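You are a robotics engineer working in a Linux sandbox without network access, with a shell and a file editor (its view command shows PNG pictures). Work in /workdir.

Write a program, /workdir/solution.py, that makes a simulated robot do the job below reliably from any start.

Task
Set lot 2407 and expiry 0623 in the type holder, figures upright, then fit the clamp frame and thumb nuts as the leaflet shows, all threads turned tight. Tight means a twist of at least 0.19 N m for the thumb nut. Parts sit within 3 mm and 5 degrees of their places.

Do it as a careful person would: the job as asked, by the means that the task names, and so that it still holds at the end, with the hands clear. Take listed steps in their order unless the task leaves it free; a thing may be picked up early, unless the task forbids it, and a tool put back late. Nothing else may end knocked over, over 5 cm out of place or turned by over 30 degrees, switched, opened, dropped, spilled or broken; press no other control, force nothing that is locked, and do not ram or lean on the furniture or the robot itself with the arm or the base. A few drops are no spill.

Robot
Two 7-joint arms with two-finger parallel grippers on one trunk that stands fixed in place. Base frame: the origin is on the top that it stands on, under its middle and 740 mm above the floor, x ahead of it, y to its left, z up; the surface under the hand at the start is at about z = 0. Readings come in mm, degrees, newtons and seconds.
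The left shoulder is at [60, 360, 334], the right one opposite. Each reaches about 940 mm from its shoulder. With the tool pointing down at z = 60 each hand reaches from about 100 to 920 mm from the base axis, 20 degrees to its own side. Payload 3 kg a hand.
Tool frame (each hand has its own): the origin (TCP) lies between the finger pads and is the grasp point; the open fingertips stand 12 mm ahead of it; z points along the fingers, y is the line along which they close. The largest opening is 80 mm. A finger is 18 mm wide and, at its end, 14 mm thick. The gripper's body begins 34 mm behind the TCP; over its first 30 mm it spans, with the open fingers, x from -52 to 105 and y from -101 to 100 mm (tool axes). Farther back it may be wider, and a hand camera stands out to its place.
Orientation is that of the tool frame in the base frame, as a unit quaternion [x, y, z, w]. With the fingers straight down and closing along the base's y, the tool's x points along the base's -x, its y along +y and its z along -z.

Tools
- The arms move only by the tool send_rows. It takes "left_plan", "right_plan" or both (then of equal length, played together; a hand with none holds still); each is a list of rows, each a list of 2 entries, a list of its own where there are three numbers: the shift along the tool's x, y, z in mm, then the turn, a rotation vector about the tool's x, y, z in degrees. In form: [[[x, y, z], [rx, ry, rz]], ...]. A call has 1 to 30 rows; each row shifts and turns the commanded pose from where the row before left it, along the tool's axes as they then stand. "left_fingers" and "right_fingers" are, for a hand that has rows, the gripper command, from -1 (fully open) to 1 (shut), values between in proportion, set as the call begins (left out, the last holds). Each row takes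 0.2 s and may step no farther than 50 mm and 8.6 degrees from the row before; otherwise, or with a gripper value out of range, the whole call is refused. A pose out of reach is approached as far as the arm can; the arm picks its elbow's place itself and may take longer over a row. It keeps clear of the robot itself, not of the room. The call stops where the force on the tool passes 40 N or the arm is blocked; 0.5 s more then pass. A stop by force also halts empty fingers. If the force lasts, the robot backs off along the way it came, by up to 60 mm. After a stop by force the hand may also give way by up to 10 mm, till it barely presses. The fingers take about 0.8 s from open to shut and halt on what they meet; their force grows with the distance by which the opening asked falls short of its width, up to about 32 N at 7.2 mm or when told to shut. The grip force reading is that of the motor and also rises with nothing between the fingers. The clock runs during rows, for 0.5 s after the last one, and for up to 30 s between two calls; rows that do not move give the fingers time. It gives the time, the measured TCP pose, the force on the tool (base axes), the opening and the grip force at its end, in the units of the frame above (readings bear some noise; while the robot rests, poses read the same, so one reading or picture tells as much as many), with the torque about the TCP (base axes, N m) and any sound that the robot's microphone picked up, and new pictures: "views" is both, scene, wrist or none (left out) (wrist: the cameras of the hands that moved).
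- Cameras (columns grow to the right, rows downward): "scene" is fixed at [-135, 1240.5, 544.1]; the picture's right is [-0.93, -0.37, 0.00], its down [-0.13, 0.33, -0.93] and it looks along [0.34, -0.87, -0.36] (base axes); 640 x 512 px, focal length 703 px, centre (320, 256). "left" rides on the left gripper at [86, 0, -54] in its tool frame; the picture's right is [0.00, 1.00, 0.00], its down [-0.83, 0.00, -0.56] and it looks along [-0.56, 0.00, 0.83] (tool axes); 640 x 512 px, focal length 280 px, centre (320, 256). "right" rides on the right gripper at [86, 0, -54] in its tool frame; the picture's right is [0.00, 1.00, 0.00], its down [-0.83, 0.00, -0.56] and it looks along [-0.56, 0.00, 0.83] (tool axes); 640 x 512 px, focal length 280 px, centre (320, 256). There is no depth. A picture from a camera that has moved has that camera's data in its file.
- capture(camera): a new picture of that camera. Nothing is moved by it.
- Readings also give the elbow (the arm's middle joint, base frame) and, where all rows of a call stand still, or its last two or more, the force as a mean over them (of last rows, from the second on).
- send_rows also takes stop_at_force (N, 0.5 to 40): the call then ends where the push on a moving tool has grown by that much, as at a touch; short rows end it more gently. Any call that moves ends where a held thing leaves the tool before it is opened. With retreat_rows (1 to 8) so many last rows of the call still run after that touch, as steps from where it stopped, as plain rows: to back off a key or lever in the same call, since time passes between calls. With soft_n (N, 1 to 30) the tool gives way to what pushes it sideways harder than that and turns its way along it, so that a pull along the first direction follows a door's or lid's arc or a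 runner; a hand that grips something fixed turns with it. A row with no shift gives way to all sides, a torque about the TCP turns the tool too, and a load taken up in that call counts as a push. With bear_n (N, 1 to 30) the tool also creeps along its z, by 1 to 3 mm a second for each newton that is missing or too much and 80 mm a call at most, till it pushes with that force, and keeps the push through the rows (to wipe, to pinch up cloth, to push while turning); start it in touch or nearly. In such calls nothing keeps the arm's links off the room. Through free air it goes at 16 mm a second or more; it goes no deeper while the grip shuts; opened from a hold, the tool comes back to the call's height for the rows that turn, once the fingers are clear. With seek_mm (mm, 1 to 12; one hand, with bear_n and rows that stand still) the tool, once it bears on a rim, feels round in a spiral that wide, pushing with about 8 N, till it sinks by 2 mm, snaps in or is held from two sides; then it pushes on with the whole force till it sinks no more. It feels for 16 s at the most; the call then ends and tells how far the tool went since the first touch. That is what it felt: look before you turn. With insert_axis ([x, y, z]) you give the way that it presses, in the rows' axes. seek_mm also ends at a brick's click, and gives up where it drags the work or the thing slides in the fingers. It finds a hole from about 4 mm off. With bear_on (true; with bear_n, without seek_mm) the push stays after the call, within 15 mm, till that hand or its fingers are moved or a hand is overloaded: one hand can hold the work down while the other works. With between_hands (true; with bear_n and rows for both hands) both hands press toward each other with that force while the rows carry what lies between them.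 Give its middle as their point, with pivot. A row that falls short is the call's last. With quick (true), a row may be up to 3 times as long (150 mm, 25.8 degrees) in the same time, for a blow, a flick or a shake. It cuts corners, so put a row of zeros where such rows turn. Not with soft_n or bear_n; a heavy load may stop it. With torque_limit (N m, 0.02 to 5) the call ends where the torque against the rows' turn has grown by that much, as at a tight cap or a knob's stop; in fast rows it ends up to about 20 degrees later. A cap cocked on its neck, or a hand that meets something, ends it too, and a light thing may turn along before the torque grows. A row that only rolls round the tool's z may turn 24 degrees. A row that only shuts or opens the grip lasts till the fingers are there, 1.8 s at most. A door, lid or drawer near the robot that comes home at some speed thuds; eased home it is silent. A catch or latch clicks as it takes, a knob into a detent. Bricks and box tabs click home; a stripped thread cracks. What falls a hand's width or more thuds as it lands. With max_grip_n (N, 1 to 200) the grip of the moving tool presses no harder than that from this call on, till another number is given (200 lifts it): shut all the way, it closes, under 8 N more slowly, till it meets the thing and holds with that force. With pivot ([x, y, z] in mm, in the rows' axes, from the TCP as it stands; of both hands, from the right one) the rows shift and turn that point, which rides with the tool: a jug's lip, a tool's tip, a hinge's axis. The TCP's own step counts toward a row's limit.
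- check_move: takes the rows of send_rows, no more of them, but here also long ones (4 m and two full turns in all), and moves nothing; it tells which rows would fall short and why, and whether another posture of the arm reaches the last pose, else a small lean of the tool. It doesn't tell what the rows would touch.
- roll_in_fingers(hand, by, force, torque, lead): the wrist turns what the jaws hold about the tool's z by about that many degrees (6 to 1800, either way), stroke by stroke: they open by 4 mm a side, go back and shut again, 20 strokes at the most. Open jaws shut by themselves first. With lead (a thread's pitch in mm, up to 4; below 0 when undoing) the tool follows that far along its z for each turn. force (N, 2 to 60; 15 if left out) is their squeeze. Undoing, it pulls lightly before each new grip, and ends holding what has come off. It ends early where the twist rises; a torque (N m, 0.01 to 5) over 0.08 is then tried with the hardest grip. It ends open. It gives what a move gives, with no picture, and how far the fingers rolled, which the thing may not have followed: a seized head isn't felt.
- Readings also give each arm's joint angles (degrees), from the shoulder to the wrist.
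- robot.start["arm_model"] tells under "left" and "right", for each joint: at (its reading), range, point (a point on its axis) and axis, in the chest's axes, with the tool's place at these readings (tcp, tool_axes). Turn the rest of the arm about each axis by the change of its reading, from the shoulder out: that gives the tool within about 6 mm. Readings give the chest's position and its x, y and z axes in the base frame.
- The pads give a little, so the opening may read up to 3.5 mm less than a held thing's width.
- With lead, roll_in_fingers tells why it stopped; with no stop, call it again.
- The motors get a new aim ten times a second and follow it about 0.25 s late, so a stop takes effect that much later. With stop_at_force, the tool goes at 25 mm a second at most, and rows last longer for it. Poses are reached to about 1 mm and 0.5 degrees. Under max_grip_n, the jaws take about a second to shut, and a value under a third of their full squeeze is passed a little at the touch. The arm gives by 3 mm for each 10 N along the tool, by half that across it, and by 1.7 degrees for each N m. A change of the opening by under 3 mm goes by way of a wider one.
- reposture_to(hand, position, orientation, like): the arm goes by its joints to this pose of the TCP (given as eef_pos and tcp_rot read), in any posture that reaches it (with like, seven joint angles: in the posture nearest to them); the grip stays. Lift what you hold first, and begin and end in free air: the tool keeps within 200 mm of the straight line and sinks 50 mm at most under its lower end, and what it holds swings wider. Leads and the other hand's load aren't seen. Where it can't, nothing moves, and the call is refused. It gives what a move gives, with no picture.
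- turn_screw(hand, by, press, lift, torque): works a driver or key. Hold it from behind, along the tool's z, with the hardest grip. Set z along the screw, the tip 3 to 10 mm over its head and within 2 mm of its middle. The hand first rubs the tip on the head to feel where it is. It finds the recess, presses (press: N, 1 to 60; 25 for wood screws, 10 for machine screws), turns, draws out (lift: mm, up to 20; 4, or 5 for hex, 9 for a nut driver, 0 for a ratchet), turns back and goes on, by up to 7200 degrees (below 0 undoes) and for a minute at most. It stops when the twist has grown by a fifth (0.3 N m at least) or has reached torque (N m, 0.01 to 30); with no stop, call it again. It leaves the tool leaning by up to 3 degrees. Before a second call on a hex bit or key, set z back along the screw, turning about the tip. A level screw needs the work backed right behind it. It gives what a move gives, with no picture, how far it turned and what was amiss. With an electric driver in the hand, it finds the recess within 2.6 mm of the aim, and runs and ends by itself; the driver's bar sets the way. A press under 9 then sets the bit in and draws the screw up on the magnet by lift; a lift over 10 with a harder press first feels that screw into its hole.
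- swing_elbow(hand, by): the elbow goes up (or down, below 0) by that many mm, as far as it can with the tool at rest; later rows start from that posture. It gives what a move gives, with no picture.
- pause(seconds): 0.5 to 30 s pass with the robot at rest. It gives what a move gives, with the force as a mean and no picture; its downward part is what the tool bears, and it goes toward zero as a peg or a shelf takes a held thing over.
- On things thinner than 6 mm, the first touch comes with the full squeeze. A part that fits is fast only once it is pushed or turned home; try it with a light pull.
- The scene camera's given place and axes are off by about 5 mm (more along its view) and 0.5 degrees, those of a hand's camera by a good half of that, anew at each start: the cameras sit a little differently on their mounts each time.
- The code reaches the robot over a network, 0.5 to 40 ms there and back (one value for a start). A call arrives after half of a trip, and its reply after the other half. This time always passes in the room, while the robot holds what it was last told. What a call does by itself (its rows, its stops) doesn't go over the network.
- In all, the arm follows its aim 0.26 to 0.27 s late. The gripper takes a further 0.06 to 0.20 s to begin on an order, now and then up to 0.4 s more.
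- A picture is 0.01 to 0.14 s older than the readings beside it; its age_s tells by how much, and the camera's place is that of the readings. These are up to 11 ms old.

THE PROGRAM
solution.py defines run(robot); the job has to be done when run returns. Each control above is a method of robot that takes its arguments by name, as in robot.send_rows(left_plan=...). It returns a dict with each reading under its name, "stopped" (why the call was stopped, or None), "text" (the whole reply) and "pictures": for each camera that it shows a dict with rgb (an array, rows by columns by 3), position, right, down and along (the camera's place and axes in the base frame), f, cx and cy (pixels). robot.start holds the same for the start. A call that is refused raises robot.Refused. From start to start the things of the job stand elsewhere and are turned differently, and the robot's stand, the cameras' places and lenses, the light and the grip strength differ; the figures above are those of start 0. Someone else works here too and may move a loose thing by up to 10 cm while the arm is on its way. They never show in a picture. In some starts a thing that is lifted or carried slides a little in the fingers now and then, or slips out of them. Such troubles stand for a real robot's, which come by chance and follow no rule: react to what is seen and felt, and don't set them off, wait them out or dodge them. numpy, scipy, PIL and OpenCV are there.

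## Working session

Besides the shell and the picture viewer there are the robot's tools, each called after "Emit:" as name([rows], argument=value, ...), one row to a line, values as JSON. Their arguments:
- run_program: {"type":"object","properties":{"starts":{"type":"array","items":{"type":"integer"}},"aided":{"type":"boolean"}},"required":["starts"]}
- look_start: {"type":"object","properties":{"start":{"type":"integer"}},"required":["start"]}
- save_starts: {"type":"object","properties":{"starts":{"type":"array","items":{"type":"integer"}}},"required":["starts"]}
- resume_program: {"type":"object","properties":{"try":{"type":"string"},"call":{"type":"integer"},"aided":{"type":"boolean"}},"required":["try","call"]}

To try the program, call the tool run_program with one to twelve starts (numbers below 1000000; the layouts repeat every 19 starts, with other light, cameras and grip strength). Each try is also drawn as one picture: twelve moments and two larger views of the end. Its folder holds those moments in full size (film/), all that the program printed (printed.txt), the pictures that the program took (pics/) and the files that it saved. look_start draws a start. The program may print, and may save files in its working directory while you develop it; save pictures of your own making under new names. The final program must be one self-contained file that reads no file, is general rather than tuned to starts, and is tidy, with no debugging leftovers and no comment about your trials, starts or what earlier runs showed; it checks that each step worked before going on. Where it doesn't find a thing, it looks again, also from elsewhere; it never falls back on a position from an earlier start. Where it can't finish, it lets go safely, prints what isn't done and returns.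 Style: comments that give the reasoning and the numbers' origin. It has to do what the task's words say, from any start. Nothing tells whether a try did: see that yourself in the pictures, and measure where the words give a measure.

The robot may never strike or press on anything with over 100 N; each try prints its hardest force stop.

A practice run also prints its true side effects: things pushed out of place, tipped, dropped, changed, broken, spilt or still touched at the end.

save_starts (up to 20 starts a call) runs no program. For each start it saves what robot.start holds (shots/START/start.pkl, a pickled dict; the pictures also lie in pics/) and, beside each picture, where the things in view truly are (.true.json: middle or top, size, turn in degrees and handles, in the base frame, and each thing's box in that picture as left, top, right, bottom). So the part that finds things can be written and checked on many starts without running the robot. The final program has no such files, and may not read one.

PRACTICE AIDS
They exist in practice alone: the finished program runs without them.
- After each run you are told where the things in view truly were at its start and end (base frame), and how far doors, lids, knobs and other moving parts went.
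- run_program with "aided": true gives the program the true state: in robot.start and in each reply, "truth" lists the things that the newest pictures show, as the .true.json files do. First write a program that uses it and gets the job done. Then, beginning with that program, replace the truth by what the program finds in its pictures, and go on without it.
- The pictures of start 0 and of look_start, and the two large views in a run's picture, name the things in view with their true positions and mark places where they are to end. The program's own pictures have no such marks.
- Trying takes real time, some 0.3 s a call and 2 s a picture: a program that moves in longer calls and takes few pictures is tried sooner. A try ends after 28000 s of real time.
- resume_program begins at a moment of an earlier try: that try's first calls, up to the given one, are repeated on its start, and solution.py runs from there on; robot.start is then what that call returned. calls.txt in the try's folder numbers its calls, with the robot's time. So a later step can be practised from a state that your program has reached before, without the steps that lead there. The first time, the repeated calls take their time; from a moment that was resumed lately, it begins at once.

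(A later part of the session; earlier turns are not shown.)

View /workdir/pics/scenes0.png

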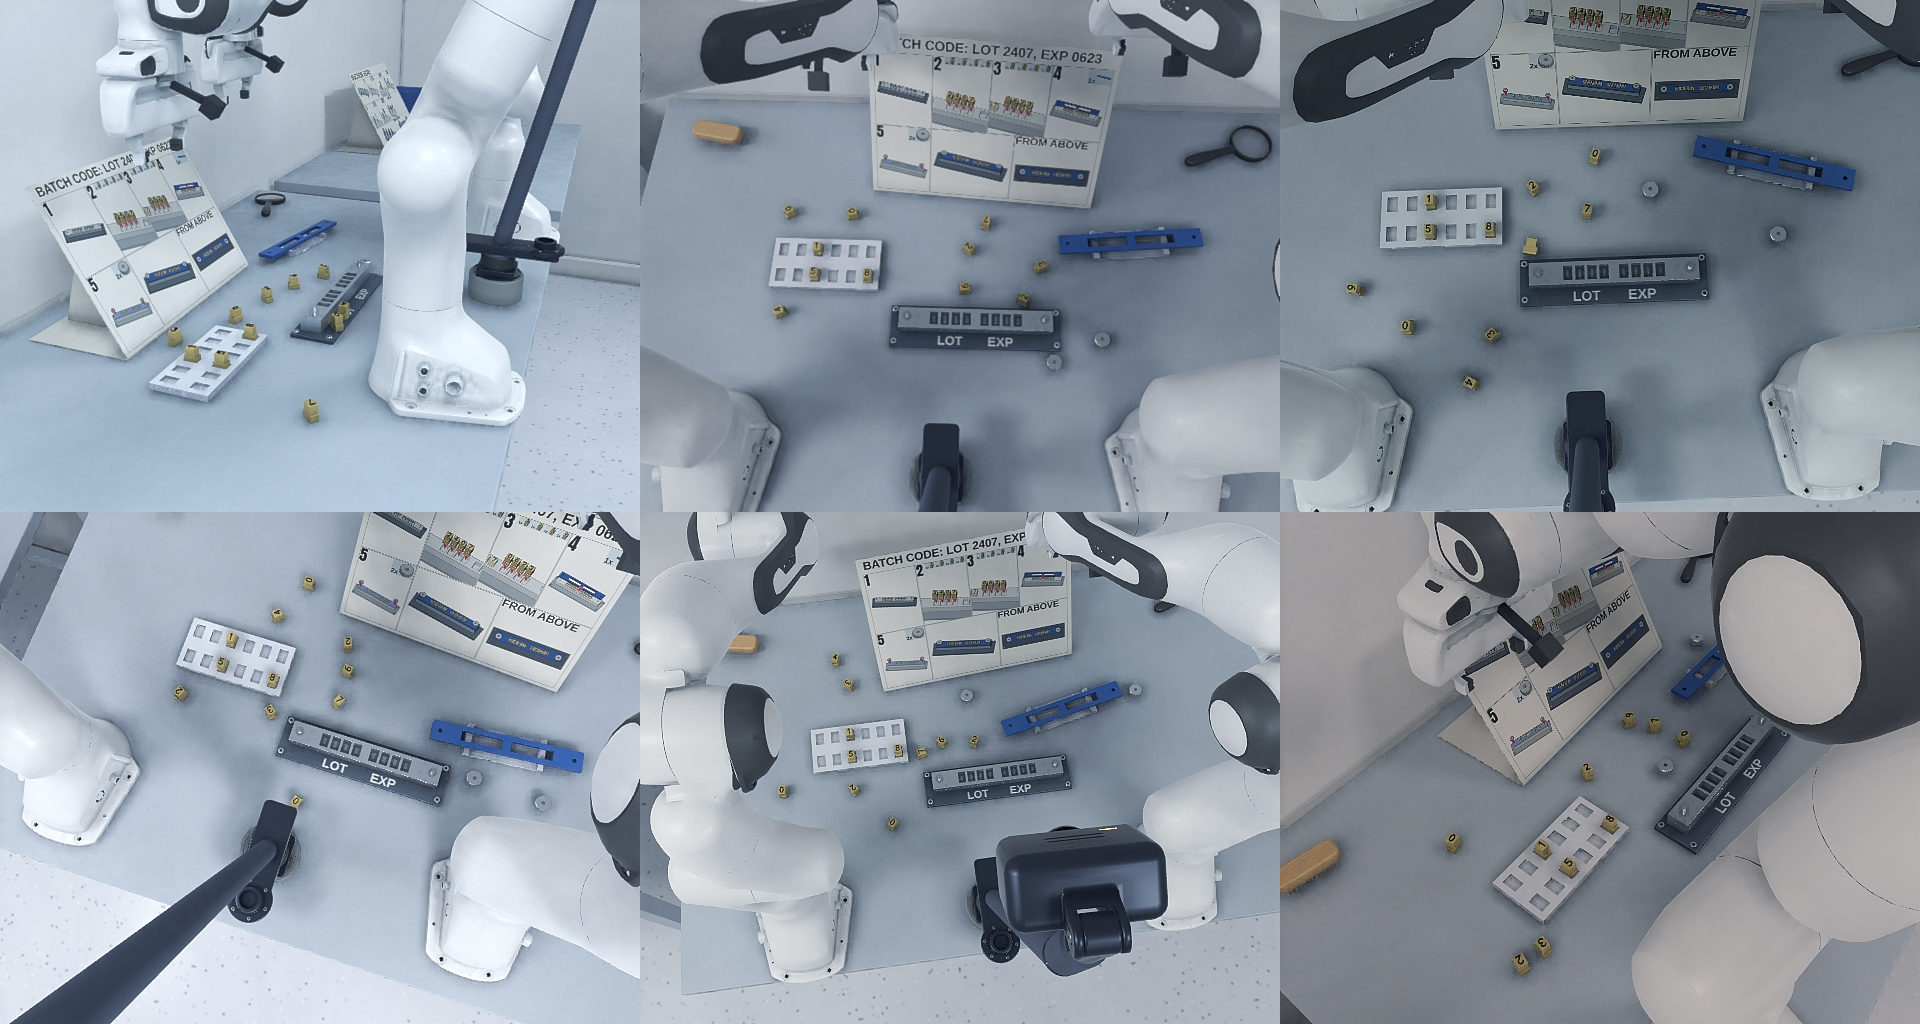

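View /workdir/pics/scenes1.png

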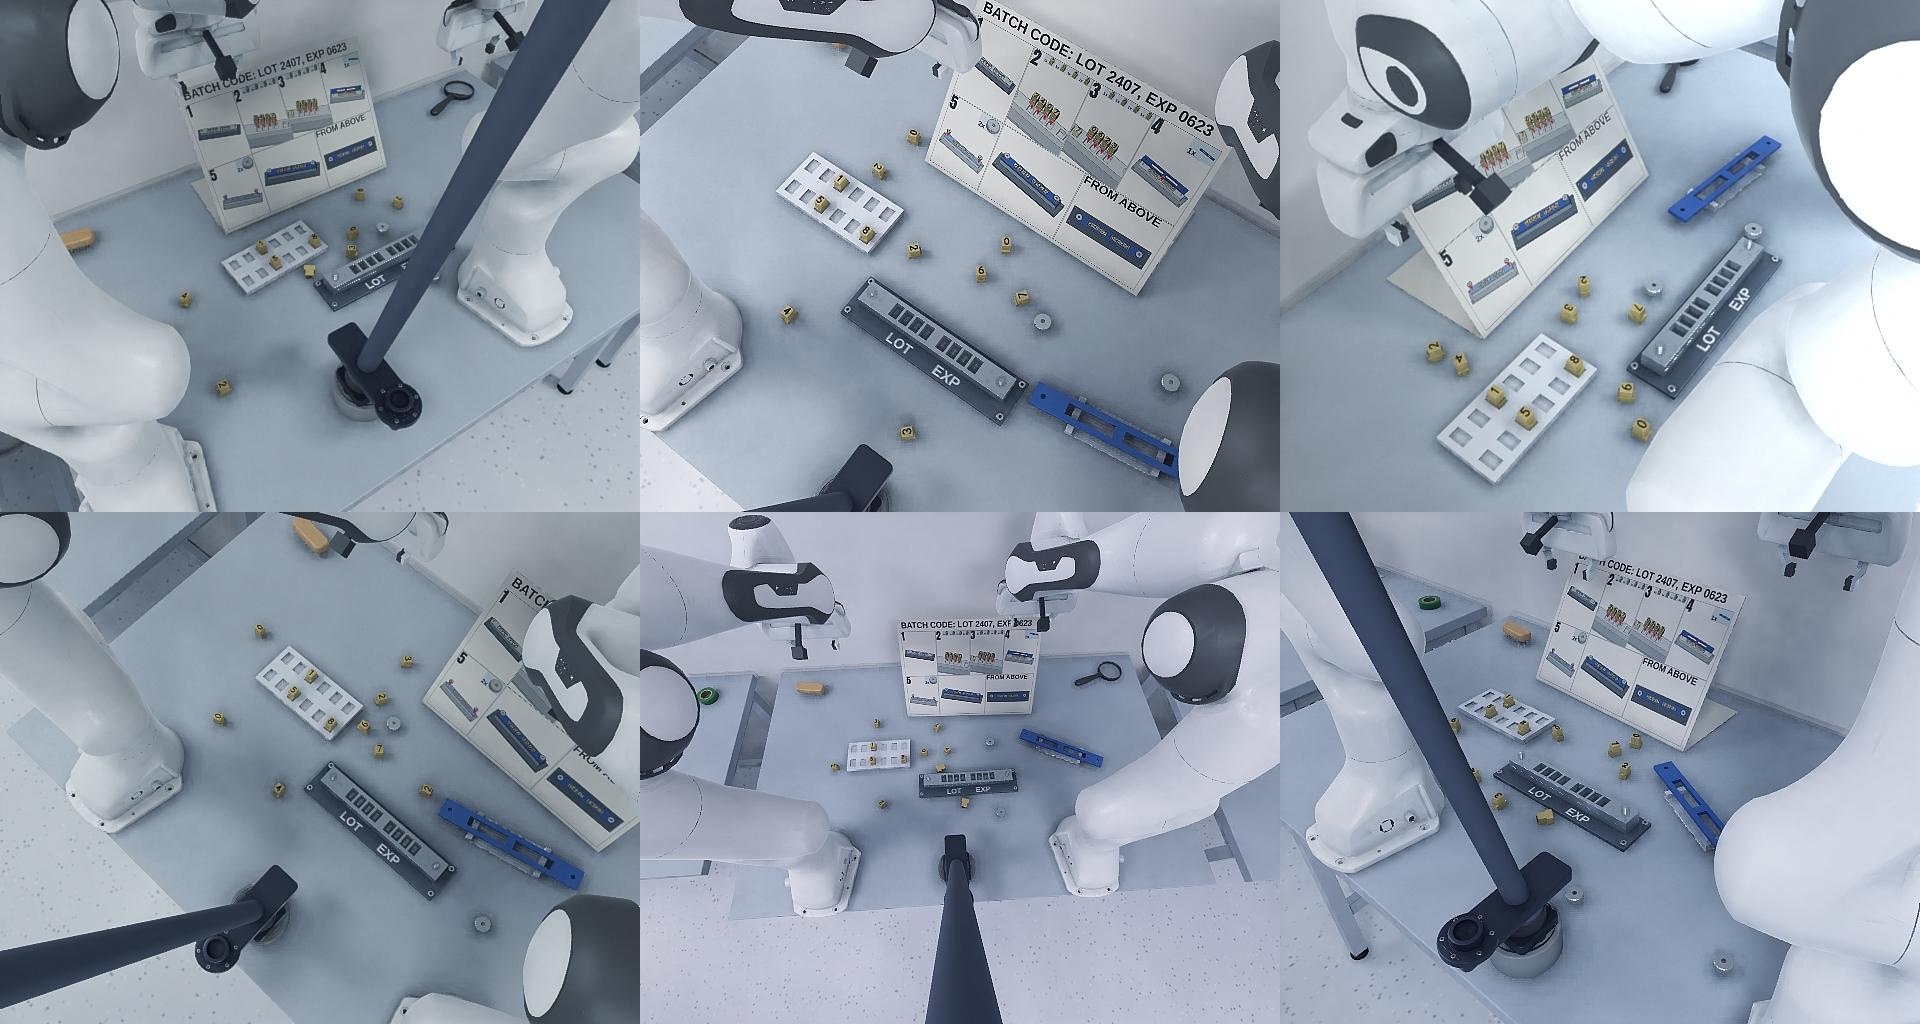

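View /workdir/pics/scenes2.png

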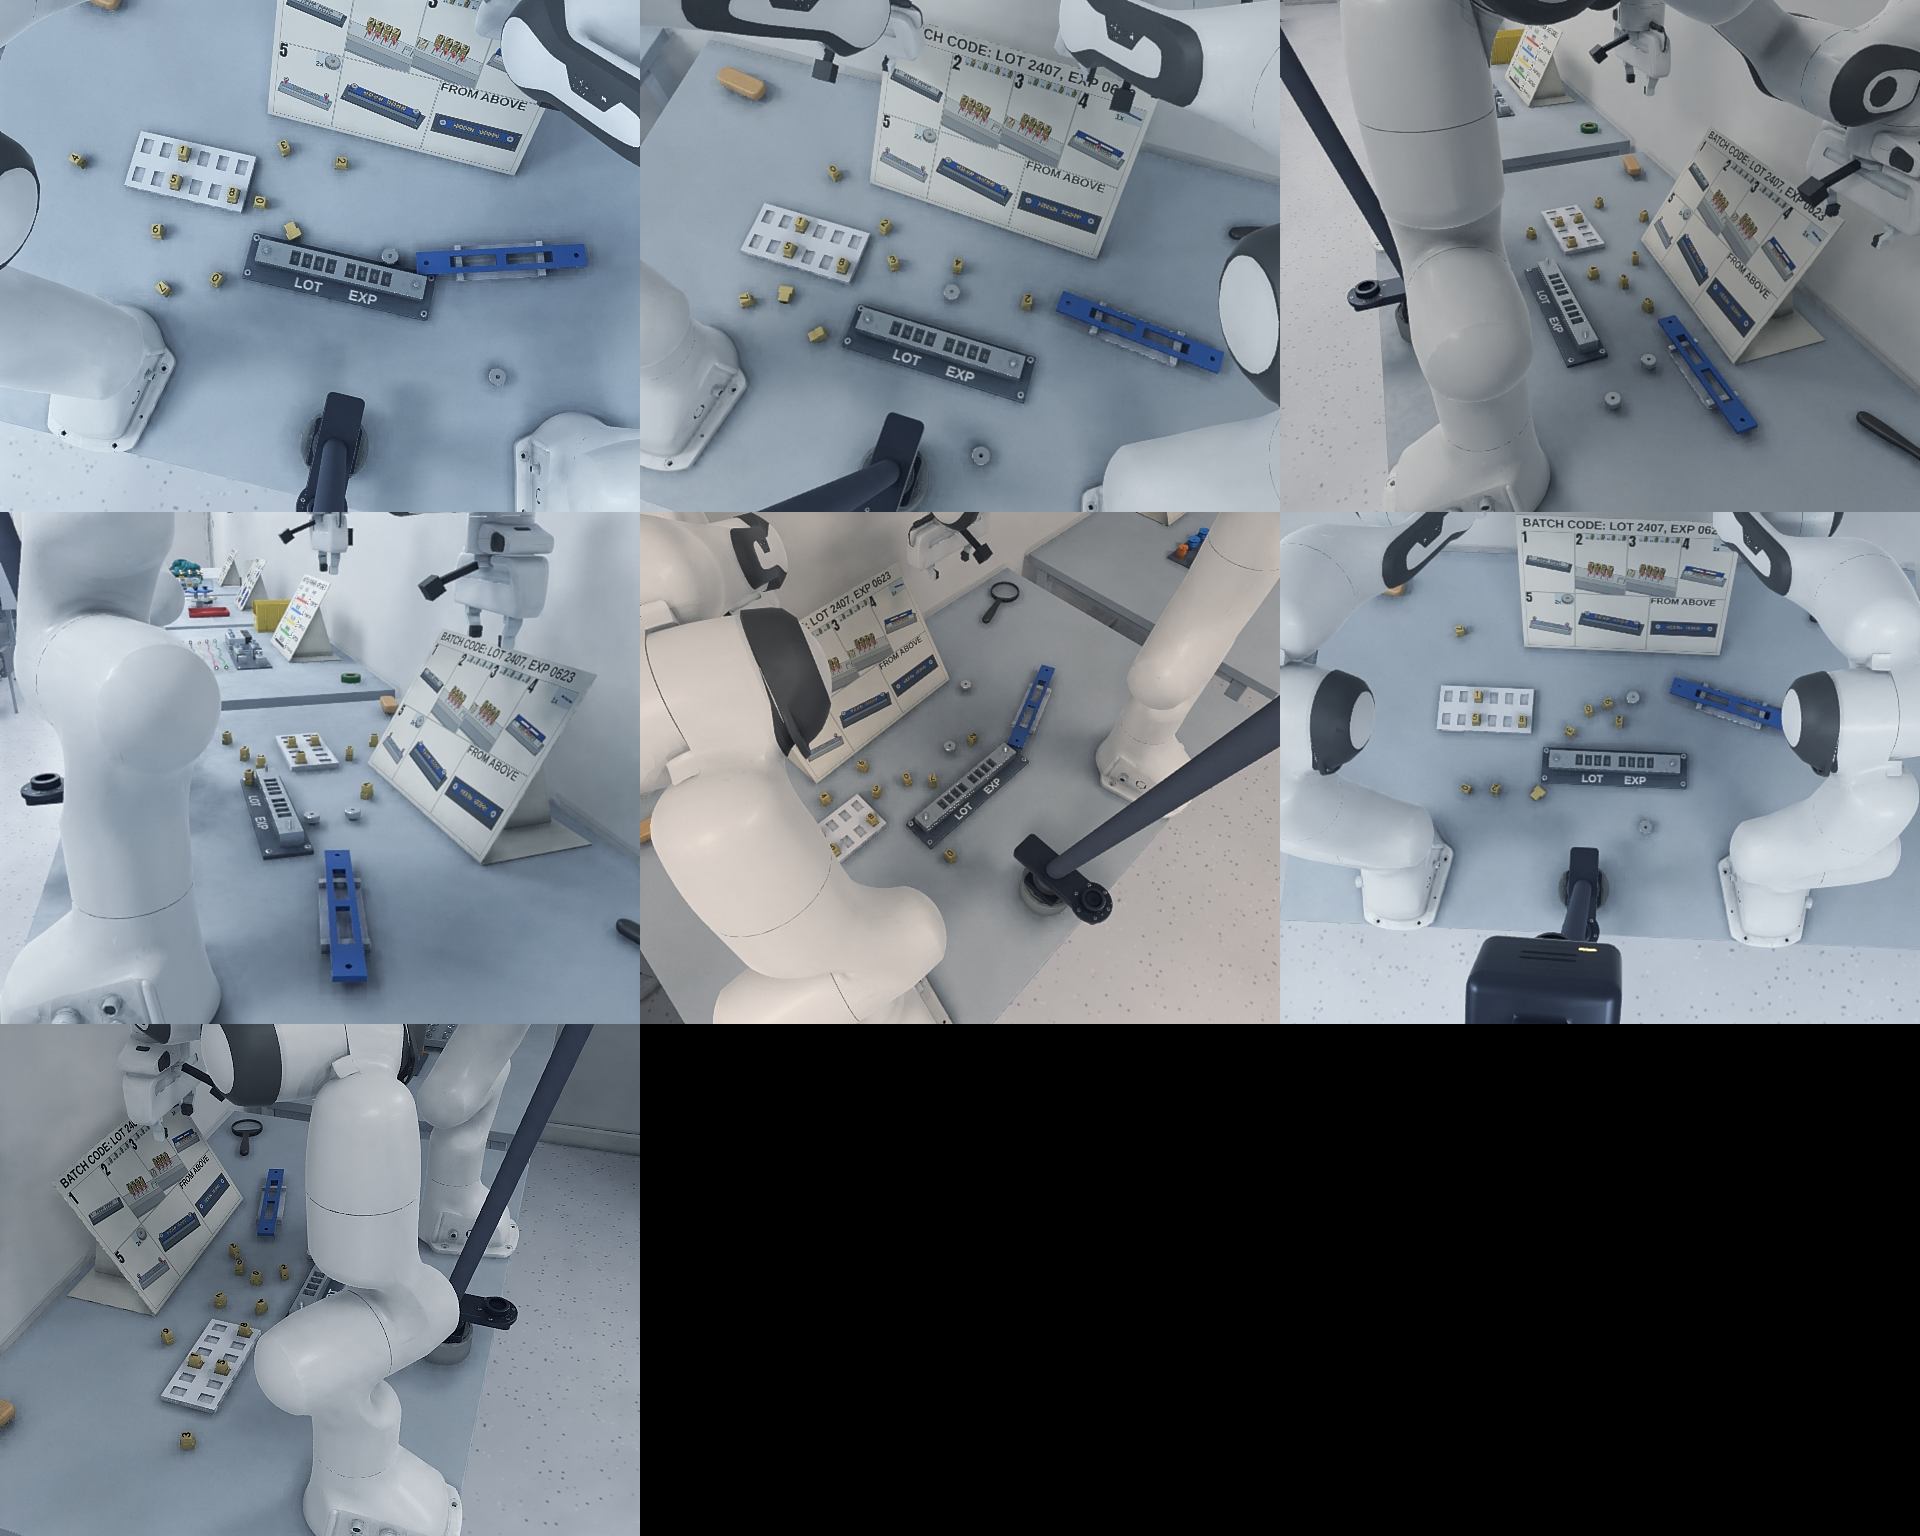

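```bash
mkdir -p /workdir/dev; cd /workdir; cat > dev/lib0.py <<'E'
import numpy as np, pickle, time
from scipy.spatial.transform import Rotation as Rot
DOWN=np.diag([-1.,1.,-1.])
def Rz(a): return Rot.from_euler('z',a,degrees=True).as_matrix()
def Ry(a): return Rot.from_euler('y',a,degrees=True).as_matrix()
def Rx(a): return Rot.from_euler('x',a,degrees=True).as_matrix()
def ori(yaw,tilt=0): return Rz(yaw)@DOWN@Ry(tilt)
class B:
    def __init__(s,robot):
        s.r=robot; s.last=robot.start; s.n=0
    def pose(s,h):
        return np.array(s.last[h+'_eef_pos'],float),Rot.from_quat(s.last[h+'_tcp_rot']).as_matrix()
    def rows(s,p0,R0,p1,R1,step=45,ang=8):
        rv=Rot.from_matrix(R0.T@R1).as_rotvec(degrees=True)
        n=max(1,int(np.ceil(max(np.linalg.norm(p1-p0)/step,np.linalg.norm(rv)/ang))))
        out=[];R=R0
        for i in range(n):
            out.append([list(map(float,R.T@(p1-p0)/n)),list(map(float,rv/n))])
            R=R@Rot.from_rotvec(rv/n,degrees=True).as_matrix()
        return out
    def send(s,h,rows,fingers=None,**k):
        a={h+'_plan':rows}
        if fingers is not None: a[h+'_fingers']=fingers
        s.last=s.r.send_rows(**a,**k); return s.last
    def go(s,h,p,R,fingers=None,step=45,**k):
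        p0,R0=s.pose(h); p=np.array(p,float)
        rows=s.rows(p0,R0,p,R,step)
        while rows:
            s.send(h,rows[:30],fingers,**k); rows=rows[30:]
            if s.last['stopped']: print('STOP',s.last['stopped']); break
        p1,R1=s.pose(h)
        print(h,'go',p.round(1),'err',(p1-p).round(1),Rot.from_matrix(R.T@R1).as_rotvec(degrees=True).round(1),'q',s.last[h+'_joint angles'],'t',s.last['t'],'F',s.last[h+'_ft_force'])
        return s.last
    def snap(s,h,name=None):
        r=s.r.capture(camera=h); s.n+=1
        p=r['pictures'][h]; p['tcp']=s.pose(h if h!='scene' else 'left')
        pickle.dump(p,open(f'{name or s.n}.pkl','wb')); return p
    def camgo(s,h,c,R,**k):
        return s.go(h,np.array(c)-R@np.array([86,0,-54.]),R,**k)
E
cat dev/lib0.py > solution.py; cat >> solution.py <<'E'
def run(robot):
    b=B(robot)
    print(robot.start.get('truth'))
    # leaflet close-ups
    b.go('left',[400,250,300],ori(0))
    b.go('right',[400,-290,350],ori(0))
    R=ori(0,-25)
    b.camgo('right',[370,-60,260],R); print(b.last['text']); b.snap('right','leaf_all')
    for i,(y,z,x) in enumerate([(40,230,455),(-60,230,450),(-170,230,445),(-170,130,400),(-60,130,405),(40,130,410)]):
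        b.camgo('right',[x,y,z],R); b.snap('right',f'leaf{i}')
    b.go('right',[350,-100,200],ori(0))
    b.go('right',[280,-60,120],ori(0)); b.snap('right','hold0')
    b.go('right',[280,-60,80],ori(0)); b.snap('right','hold1')
    b.go('right',[270,-60,100],ori(90)); b.snap('right','hold2')
    b.go('right',[270,-140,80],ori(90)); b.snap('right','hold3'); b.snap('scene','sc1')
    b.go('right',[235,-270,45],ori(90)); b.snap('right','nut0')
    b.go('right',[300,-330,100],ori(0))
    b.go('right',[423,-334,80],ori(0)); b.snap('right','fr0')
    print(robot.check_move(right_plan=[[[0,0,-100],[0,0,0]],[[0,0,0],[0,0,170]]]))
E
```

```text
(no output)
```

Emit:
run_program(starts=[1], aided=true)

```text
start 1: the program ran to its end; ended at 28 s after 32 calls; force stops 0; side effects: none; picture: runs/003_start1/film.png
truly, at the start (base frame, mm): figure two type middle [305.0, -134.0, 14.0], turned -25.0 degrees; figure four type middle [269.0, 295.0, 14.0], turned 26.0 degrees; figure zero type middle [467.0, 305.0, 14.0], turned -146.0 degrees; figure seven type middle [456.0, -66.0, 14.0], turned 83.0 degrees; figure zero type middle [467.0, 186.0, 14.0], turned -168.0 degrees; figure six type middle [322.0, -30.0, 14.0], turned 10.0 degrees; figure two type middle [401.0, -36.0, 14.0], turned 144.0 degrees; figure three type middle [369.0, -168.0, 14.0], turned 25.0 degrees; blue clamp frame middle [423.0, -334.0, 18.0], turned -85.0 degrees; thumb nut middle [235.0, -270.0, 9.0], turned -27.0 degrees; thumb nut middle [193.0, -185.0, 9.0], turned -150.0 degrees; code leaflet middle [606.0, -64.0, 133.0], turned -94.0 degrees; figure one type middle [390.0, 241.0, 22.0], turned -90.0 degrees; type board middle [365.0, 225.0, 7.0], turned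 -90.0 degrees; figure eight type middle [340.0, 145.0, 22.0], turned -90.0 degrees; figure five type middle [340.0, 241.0, 22.0], turned -90.0 degrees
truly, at the end (base frame, mm): figure two type middle [305.0, -134.0, 14.0], turned -25.0 degrees; figure four type middle [269.0, 295.0, 14.0], turned 26.0 degrees; figure zero type middle [467.0, 305.0, 14.0], turned -146.0 degrees; figure seven type middle [456.0, -66.0, 14.0], turned 83.0 degrees; figure zero type middle [467.0, 186.0, 14.0], turned -168.0 degrees; figure six type middle [322.0, -30.0, 14.0], turned 10.0 degrees; figure two type middle [401.0, -36.0, 14.0], turned 144.0 degrees; figure three type middle [369.0, -168.0, 14.0], turned 25.0 degrees; blue clamp frame middle [423.0, -334.0, 18.0], turned -85.0 degrees; thumb nut middle [235.0, -270.0, 9.0], turned -27.0 degrees; thumb nut middle [193.0, -185.0, 9.0], turned -150.0 degrees; frame rest middle [423.0, -334.0, 7.0], turned -85.0 degrees; figure one type middle [390.0, 241.0, 22.0], turned -90.0 degrees; figure five type middle [340.0, 241.0, 22.0], turned -90.0 degrees; type board middle [365.0, 225.0, 7.0], turned -90.0 degrees; figure eight type middle [340.0, 145.0, 22.0], turned -90.0 degrees
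[ 0.6 -1.2 -0.1] [-0.1  0.3  0.1] q [-53.7, 8.8, 51.2, 160.8, -25.8, 15.5, 22.2] t 27.6 F [0.4, 0.4, 0.7]
{'stopped': None, 'text': 'every row is in reach', 'every row is in reach': '', 'truth': [{'name': 'figure four type', 'centre': [269.0, 295.0, 14.0], 'size': [14.0, 22.0, 28.0], 'yaw': 26.0, 'tilt': 0, 'foot_top_z': [0.0, 28.0]}, {'name': 'figure zero type', 'centre': [467.0, 305.0, 14.0], 'size': [14.0, 22.0, 28.0], 'yaw': -146.0, 'tilt': 0, 'foot_top_z': [0.0, 28.0]}, {'name': 'figure seven type', 'centre': [456.0, -66.0, 14.0], 'size': [14.0, 22.0, 28.0], 'yaw': 83.0, 'tilt': 0, 'foot_top_z': [0.0, 28.0]}, {'name': 'figure zero type', 'centre': [467.0, 186.0, 14.0], 'size': [14.0, 22.0, 28.0], 'yaw': -168.0, 'tilt': 0, 'foot_top_z': [0.0, 28.0]}, {'name': 'figure six type', 'centre': [322.0, -30.0, 14.0], 'size': [14.0, 22.0, 28.0], 'yaw': 10.0, 'tilt': 0, 'foot_top_z': [0.0, 28.0]}, {'name': 'figure two type', 'centre': [401.0, -36.0, 14.0], 'size': [14.0, 22.0, 28.0], 'yaw': 144.0, 'tilt': 0, 'foot_top_z': [0.0, 28.0]}, {'name': 'blue clamp frame', 'centre': [423.0, -334.0, 18.0], 'size': [266.0, 36.0, 8.0], 'yaw': -85.0, 'tilt': 0, 'foot_top_z': [14.0, 22.0]}, {'name': 'thumb nut', 'centre': [193.0, -185.0, 9.0], 'size': [26.0, 25.0, 18.0], 'yaw': -150.0, 'tilt': 0, 'foot_top_z': [0.0, 18.0]}, {'name': 'frame rest', 'centre': [423.0, -334.0, 7.0], 'size': [140.0, 56.0, 14.0], 'yaw': -85.0, 'tilt': 0, 'foot_top_z': [0.0, 14.0]}, {'name': 'figure one type', 'centre': [390.0, 241.0, 22.0], 'size': [14.0, 22.0, 28.0], 'yaw': -90.0, 'tilt': 0, 'foot_top_z': [8.0, 36.0]}, {'name': 'figure five type', 'centre': [340.0, 241.0, 22.0], 'size': [14.0, 22.0, 28.0], 'yaw': -90.0, 'tilt': 0, 'foot_top_z': [8.0, 36.0]}, {'name': 'type board', 'centre': [365.0, 225.0, 7.0], 'size':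 [196.0, 96.0, 13.0], 'yaw': -90.0, 'tilt': 0, 'foot_top_z': [0.0, 13.0]}, {'name': 'figure eight type', 'centre': [340.0, 145.0, 22.0], 'size': [14.0, 22.0, 28.0], 'yaw': -90.0, 'tilt': 0, 'foot_top_z': [8.0, 36.0]}, {'name': 'code leaflet', 'centre': [606.0, -64.0, 133.0], 'size': [420.0, 193.0, 265.0], 'yaw': -94.0, 'tilt': 0, 'foot_top_z': [0.0, 265.0]}, {'name': 'magnifying glass', 'centre': [635.0, -550.0, 9.0], 'size': [190.0, 83.0, 18.0], 'yaw': -70.0, 'tilt': 0, 'foot_top_z': [0.0, 18.0], 'handles': [[619.0, -505.0, 9.0]]}, {'name': 'type brush', 'centre': [635.0, 470.0, 17.0], 'size': [95.0, 36.0, 34.0], 'yaw': -100.0, 'tilt': 0, 'foot_top_z': [0.0, 34.0]}], 'pictures': {}}
```

```bash
cd /workdir/runs/003_start1; ls . pics film; tail -n +2 printed.txt | cut -c1-220 | head -40; cat calls.txt | head -8 | cut -c1-200
python3 -c "
import pickle,numpy as np
from PIL import Image
ims=[pickle.load(open(f'leaf{i}.pkl','rb'))['rgb'][::-1,::-1] for i in (0,1,2,5,4,3)]
Image.fromarray(np.vstack([np.hstack(ims[:3]),np.hstack(ims[3:])])).save('/workdir/pics/leaf.png')
ims=[pickle.load(open(f'{i}.pkl','rb'))['rgb'] for i in ('hold1','hold2','hold3','nut0','fr0','sc1')]
Image.fromarray(np.vstack([np.hstack(ims[:3]),np.hstack(ims[3:])])).save('/workdir/pics/hold.png')
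"
```

```text
.:
calls.txt
film
film.png
fr0.pkl
hold0.pkl
hold1.pkl
hold2.pkl
hold3.pkl
leaf0.pkl
leaf1.pkl
leaf2.pkl
leaf3.pkl
leaf4.pkl
leaf5.pkl
leaf_all.pkl
nut0.pkl
pics
printed.txt
sc1.pkl
solution.py

film:
00_0s.png
01_6s.png
02_6s.png
03_12s.png
04_12s.png
05_17s.png
06_17s.png
07_23s.png
08_23s.png
09_23s.png
10_23s.png
11_28s.png

pics:
000_left.json
000_left.png
000_right.json
000_right.png
000_scene.json
000_scene.png
004_right.json
004_right.png
007_right.json
007_right.png
009_right.json
009_right.png
011_right.json
011_right.png
013_right.json
013_right.png
016_right.json
016_right.png
018_right.json
018_right.png
022_right.json
022_right.png
024_right.json
024_right.png
026_right.json
026_right.png
029_right.json
029_right.png
030_scene.json
030_scene.png
032_right.json
032_right.png
035_right.json
035_right.png
left go [400. 250. 300.] err [ 0.   0.8 -0.3] [ 0.1 -0.2  0. ] q [14.3, -32.4, 3.4, 155.1, 2.2, 57.0, 16.0] t 1.6 F [-0.1, 0.5, 0.7]
right go [ 400. -290.  350.] err [ 0.4  1.5 -0.6] [ 0.  -0.3  0. ] q [6.5, -37.4, 4.9, 151.1, 3.2, 66.0, 9.1] t 2.9 F [0.0, -1.0, 0.2]
right go [470.8 -60.  247.4] err [-3.7 -0.1  0.5] [-0.2  0.3  0.2] q [-4.9, -8.5, 42.4, 146.1, -24.5, 22.3, 59.7] t 4.8 F [-0.3, -0.5, 0.1]
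t: 4.8
left_eef_pos: [399.9, 250.9, 299.7]
left_tcp_rot: [0.0, 1.0, 0.0, 0.0]
left_ft_force: [0.1, -0.4, 1.1]
left_wrist_torque: [0.02, -0.03, 0.01]
left_finger_gap: 80.0
left_grasp_force: 0.1
left_joint angles: [14.3, -32.2, 3.4, 155.0, 2.2, 57.2, 16.0]
left_elbow: [-35.0, 382.4, 644.1]
right_eef_pos: [467.1, -60.1, 247.9]
right_tcp_rot: [0.001, 0.977, 0.002, 0.214]
right_ft_force: [-0.3, -0.5, 0.1]
right_wrist_torque: [-0.01, 0.01, 0.02]
right_finger_gap: 80.1
right_grasp_force: 0.0
right_joint angles: [-4.9, -8.5, 42.4, 146.1, -24.5, 22.3, 59.7]
right_elbow: [76.0, -308.3, 653.7]
right joints allow a turn about the tool's z of: [120.0, -270.0]
chest position: [0.0, -0.1, 334.0]
chest axes: [[1.0, 0.0001, 0.0], [-0.0001, 1.0, 0.0], [0.0, 0.0, 1.0]]
right go [555.8  40.  217.4] err [ 2.6 -2.2 -1.9] [0.4 0.4 0. ] q [0.8, 22.9, 41.5, 117.0, -54.4, 37.7, 79.7] t 6.2 F [0.1, 0.4, 0.4]
right go [550.8 -60.  217.4] err [ 1.2 -1.4  0.3] [-0.1 -0.5 -0.1] q [-9.7, 10.6, 40.7, 132.1, -49.9, 24.9, 72.1] t 7.4 F [0.3, 0.0, 0.2]
right go [ 545.8 -170.   217.4] err [0.  1.2 0.5] [-0.1  0.  -0.3] q [-18.6, 0.0, 37.8, 145.0, -35.6, 13.8, 52.1] t 8.7 F [0.2, -0.3, -0.2]
right go [ 500.8 -170.   117.4] err [-0.4  0.1 -2.8] [ 0.  -0.1  0.2] q [-14.6, 14.5, 30.6, 142.9, -91.3, 13.1, 102.3] t 9.9 F [-0.3, 0.6, 0.6]
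right go [505.8 -60.  117.4] err [ 0.4 -1.8  3.8] [0.  0.  0.2] q [-5.2, 20.7, 36.1, 134.4, -78.2, 23.4, 99.3] t 11.8 F [-0.1, -0.6, -0.1]
right go [510.8  40.  117.4] err [-0.8  1.5 -0.2] [-0.   0.3 -0.2] q [4.0, 31.5, 39.3, 121.1, -74.3, 34.7, 99.4] t 13.0 F [-1.0, -0.2, 0.2]
right go [ 350. -100.  200.] err [ 0.2 -1.   0.7] [0.  0.  0.1] q [-6.8, -22.2, 51.8, 155.7, 26.6, 41.5, 22.5] t 16.0 F [0.2, -0.6, 1.1]
right go [280. -60. 120.] err [-0.9  0.2 -1.1] [ 0.1 -0.1  0.3] q [-12.9, -7.4, 71.1, 160.9, 18.3, 22.6, 41.4] t 17.1 F [-1.0, -0.2, -0.3]
right go [280. -60.  80.] err [ 0.4  0.1 -0.2] [ 0.   0.  -0.3] q [-4.8, 10.6, 51.3, 159.2, -30.7, 16.3, 75.2] t 18.4 F [-0.2, -1.0, 0.8]
right go [270. -60. 100.] err [0.1 2.5 0.4] [-0.2 -0.2 -0.2] q [-35.5, 17.4, 80.5, 159.0, -44.2, 24.4, -4.0] t 21.4 F [0.3, -0.1, 0.2]
right go [ 270. -140.   80.] err [ 0.   0.5 -0.5] [ 0.2 -0.  -0.1] q [-56.4, 7.6, 91.4, 170.3, -38.9, 12.3, -16.9] t 22.8 F [-0.6, 0.1, 0.1]
right go [ 235. -270.   45.] err [ 29.5 108.4  28.4] [ 0.2  0.1 -0.1] q [-65.9, 4.8, 98.9, 173.7, -35.9, 8.5, -21.4] t 23.9 F [-0.6, -0.1, -0.3]
right go [ 300. -330.  100.] err [-35.5 166.5 -26.7] [  0.3  -0.1 -89. ] q [-67.0, 5.0, 99.5, 173.8, -36.7, 8.6, -20.1] t 24.7 F [0.3, 0.2, -0.8]
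right go [ 423. -334.   80.] err [ 0.6 -1.2 -0.1] [-0.1  0.3  0.1] q [-53.7, 8.8, 51.2, 160.8, -25.8, 15.5, 22.2] t 27.6 F [0.4, 0.4, 0.7]
{'stopped': None, 'text': 'every row is in reach', 'every row is in reach': '', 'truth': [{'name': 'figure four type', 'centre': [269.0, 295.0, 14.0], 'size': [14.0, 22.0, 28.0], 'yaw': 26.0, 'tilt': 0, 'foot_top_z': [0.
1 1.6 s send_rows
2 2.9 s send_rows
3 4.8 s send_rows
4 4.8 s capture
5 6.2 s send_rows
6 6.2 s capture
7 7.4 s send_rows
8 7.4 s capture
```

View /workdir/pics/leaf.png

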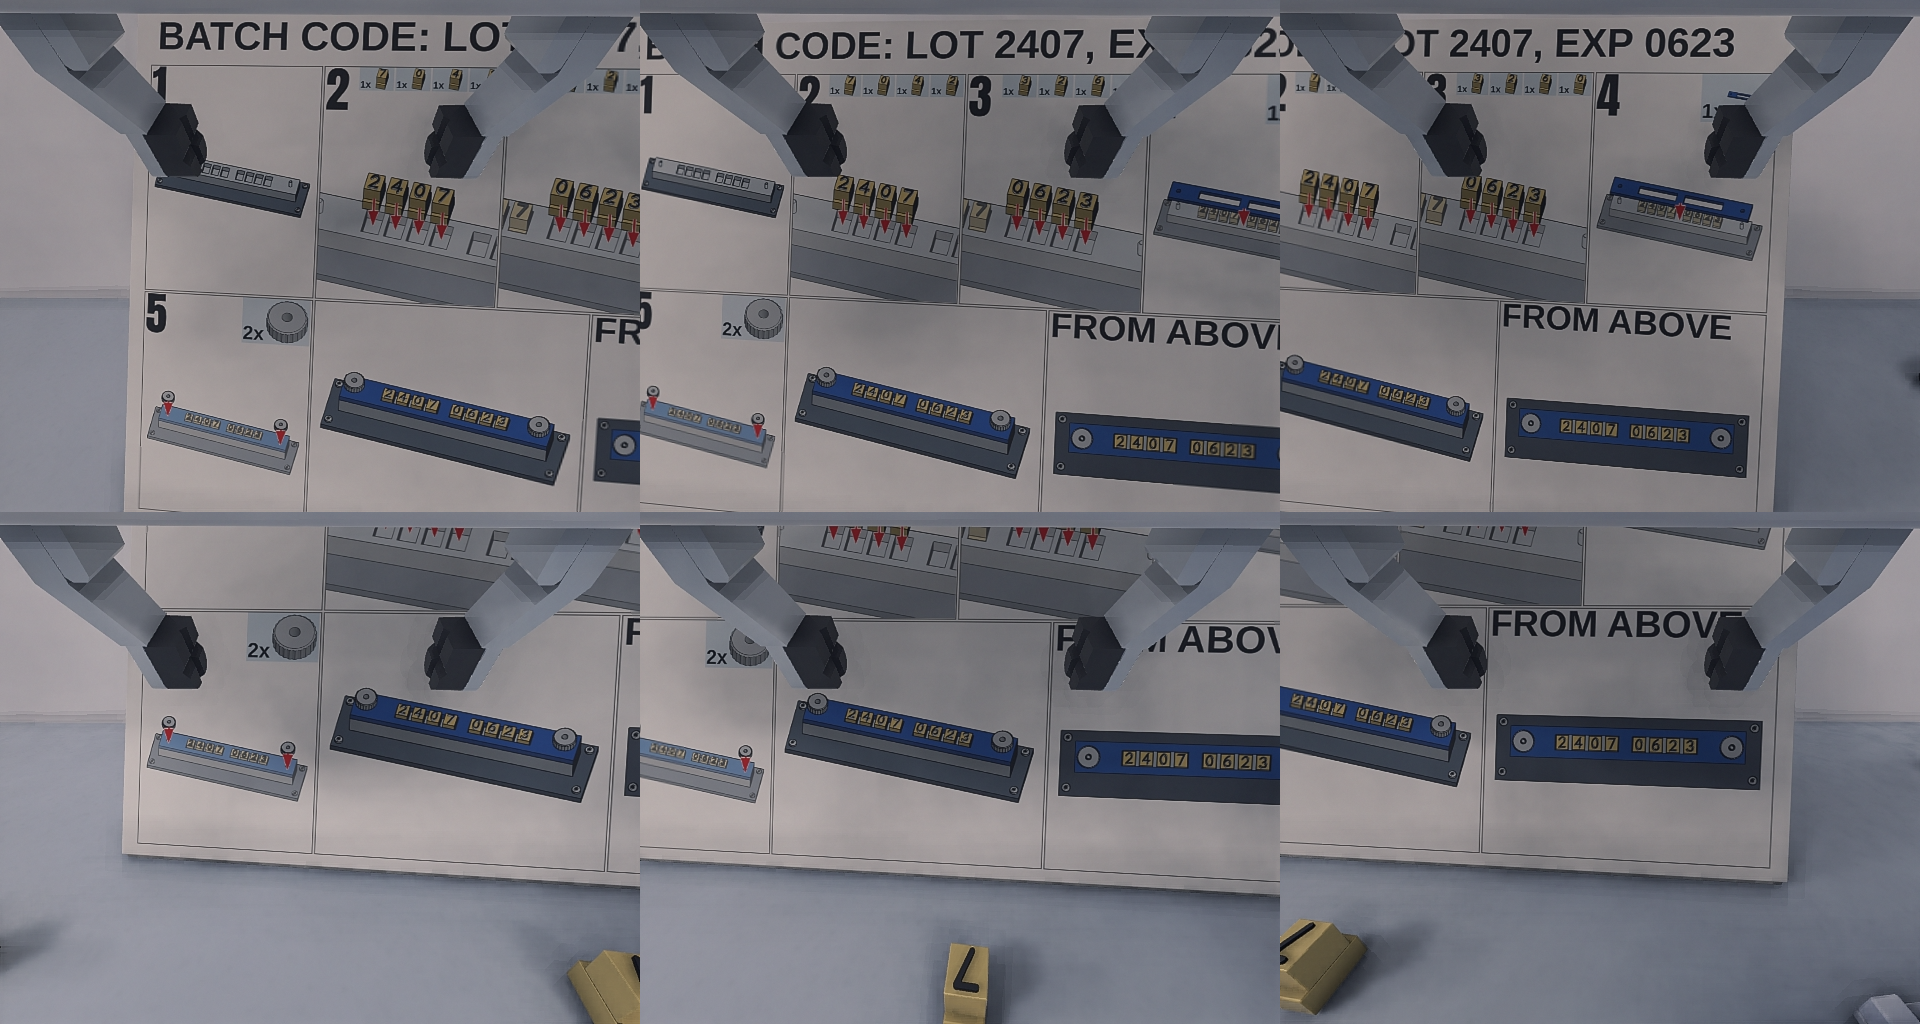

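View /workdir/pics/hold.png

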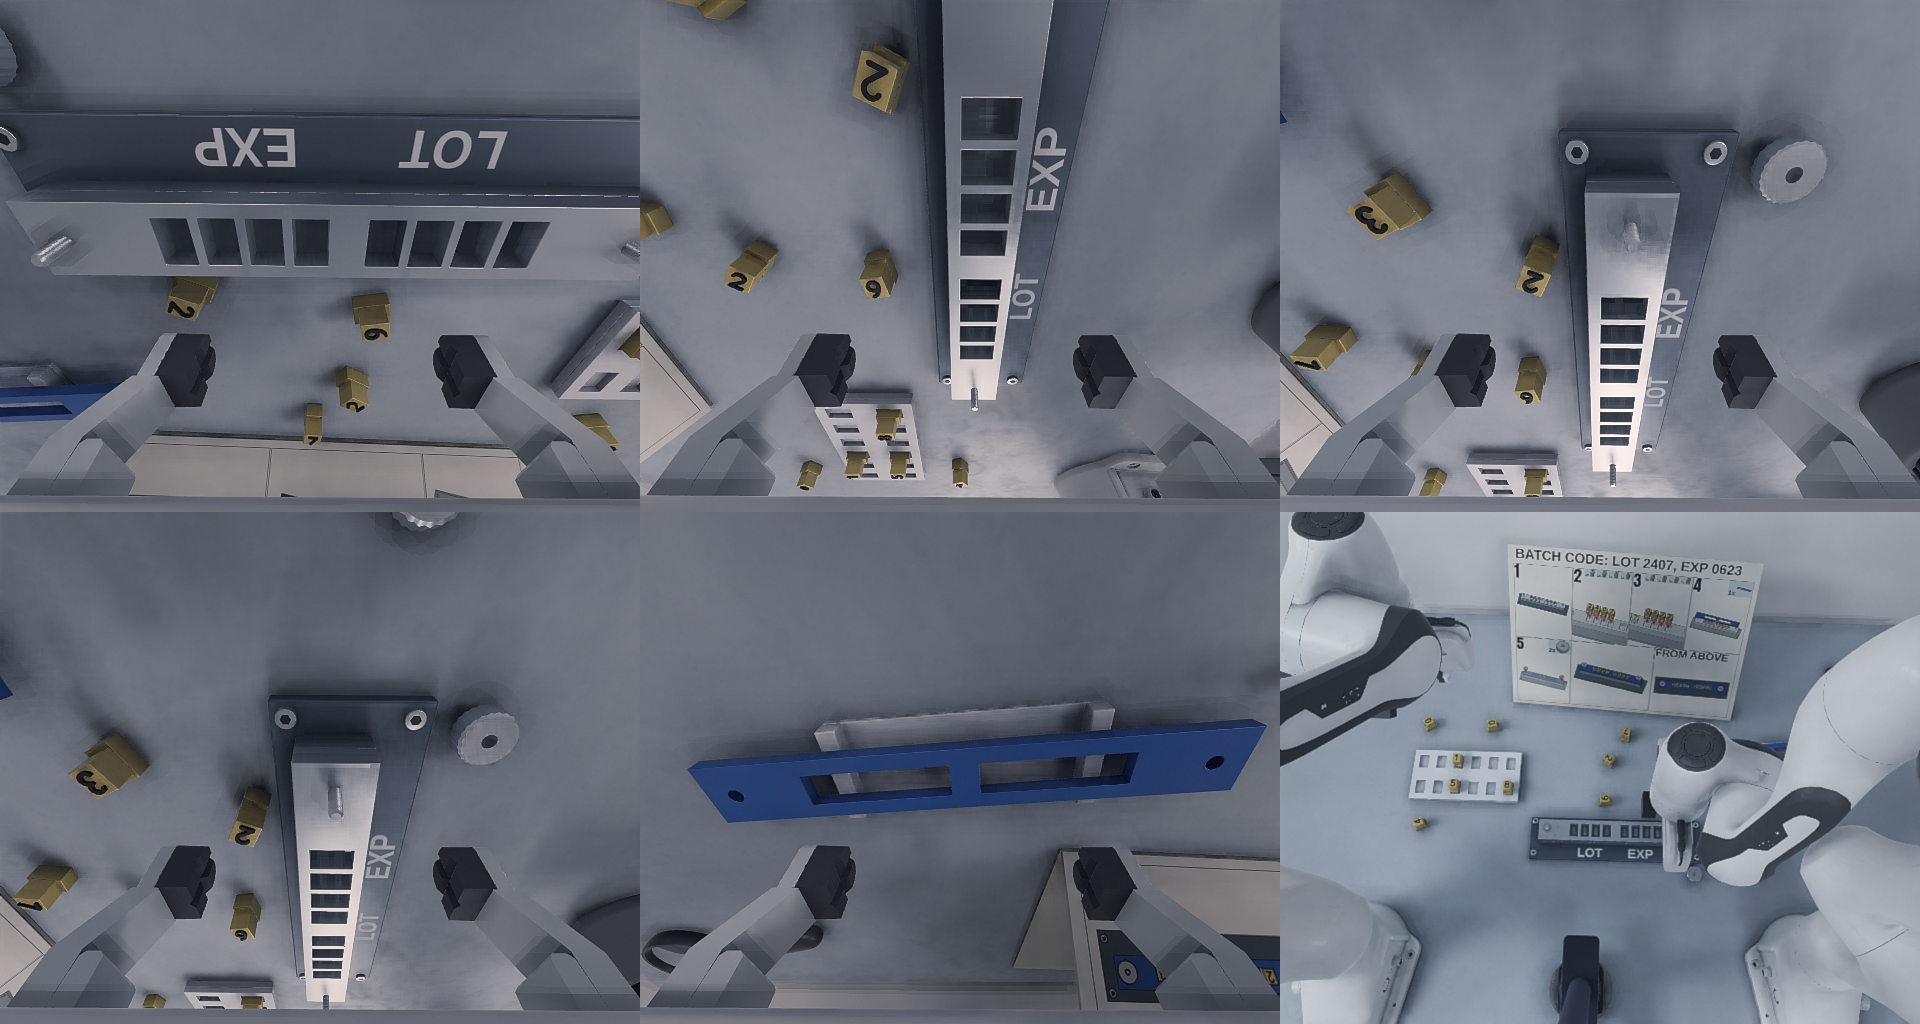

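```bash
cd /workdir; cat dev/lib0.py > solution.py; cat >> solution.py <<'E'
def run(robot):
    b=B(robot)
    def chk(h,p,R):
        p0,R0=b.pose(h)
        r=robot.check_move(**{h+'_plan':[[list(map(float,R0.T@(np.array(p)-p0))),list(map(float,Rot.from_matrix(R0.T@R).as_rotvec(degrees=True)))]]})
        print('CHK',p,{k:v for k,v in r.items() if k not in('truth','pictures')})
    b.go('left',[400,300,300],ori(0))
    b.go('right',[400,-200,300],ori(0))
    def look(name,t,yaw,tilt,d,h='right'):
        R=ori(yaw,tilt); a=R@np.array([-.56,0,.83])
        b.camgo(h,np.array(t)-a*d,R); b.snap(h,name)
    b.go('right',[350,-50,200],ori(0))
    for p in ([235,-270,15],[100,0,15],[0,0,200],[0,0,500],[60,-100,15],[150,-200,15],[350,250,300],[400,300,300],[400,480,15]): chk('right',p,ori(0))
    look('h0',[265,-50,25],0,0,220)
    look('h1',[265,20,25],0,0,140)
    look('h2',[265,-110,25],0,0,140)
    look('h3',[265,-100,25],60,0,150)
    look('h4',[265,0,25],90,0,150)
    look('h5',[265,-50,25],130,0,200)
    look('h6',[265,60,25],130,0,120)
    look('h7',[265,-50,25],-60,0,200)
    look('h8',[265,-140,25],-90,0,130)
    look('t0',[322,-30,14],-80,0,130)
    look('t1',[401,-36,14],54,-25,110)
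    look('t2',[401,-36,14],144,-25,110)
    look('t3',[401,-36,14],54,15,130)
    b.go('right',[400,-200,200],ori(0))
    look('n0',[193,-185,9],-90,-20,130)
    look('f0',[423,-334,20],0,0,200)
    look('f1',[423,-270,20],60,0,160)
    look('f2',[423,-400,20],-60,0,160)
    look('z0',[467,186,14],-78,-20,100,'left')
    look('z1',[467,186,14],12,-20,100,'left')
    look('z2',[467,186,14],102,-20,100,'left')
    look('b0',[365,225,14],0,0,200,'left')
    b.go('left',[400,300,300],ori(0))
    b.go('right',[400,-200,200],ori(0))
    look('m0',[0,0,100],-140,-35,420,'left')
    look('m1',[0,0,100],140,-35,420,'right')
    for g in (-1,-0.5,0,0.45,1):
        b.send('right',[[[0,0,0],[0,0,0]]]*5,g); print(g,b.last['right_finger_gap']); b.snap('right',f'g{g}')
E
```

```text
(no output)
```

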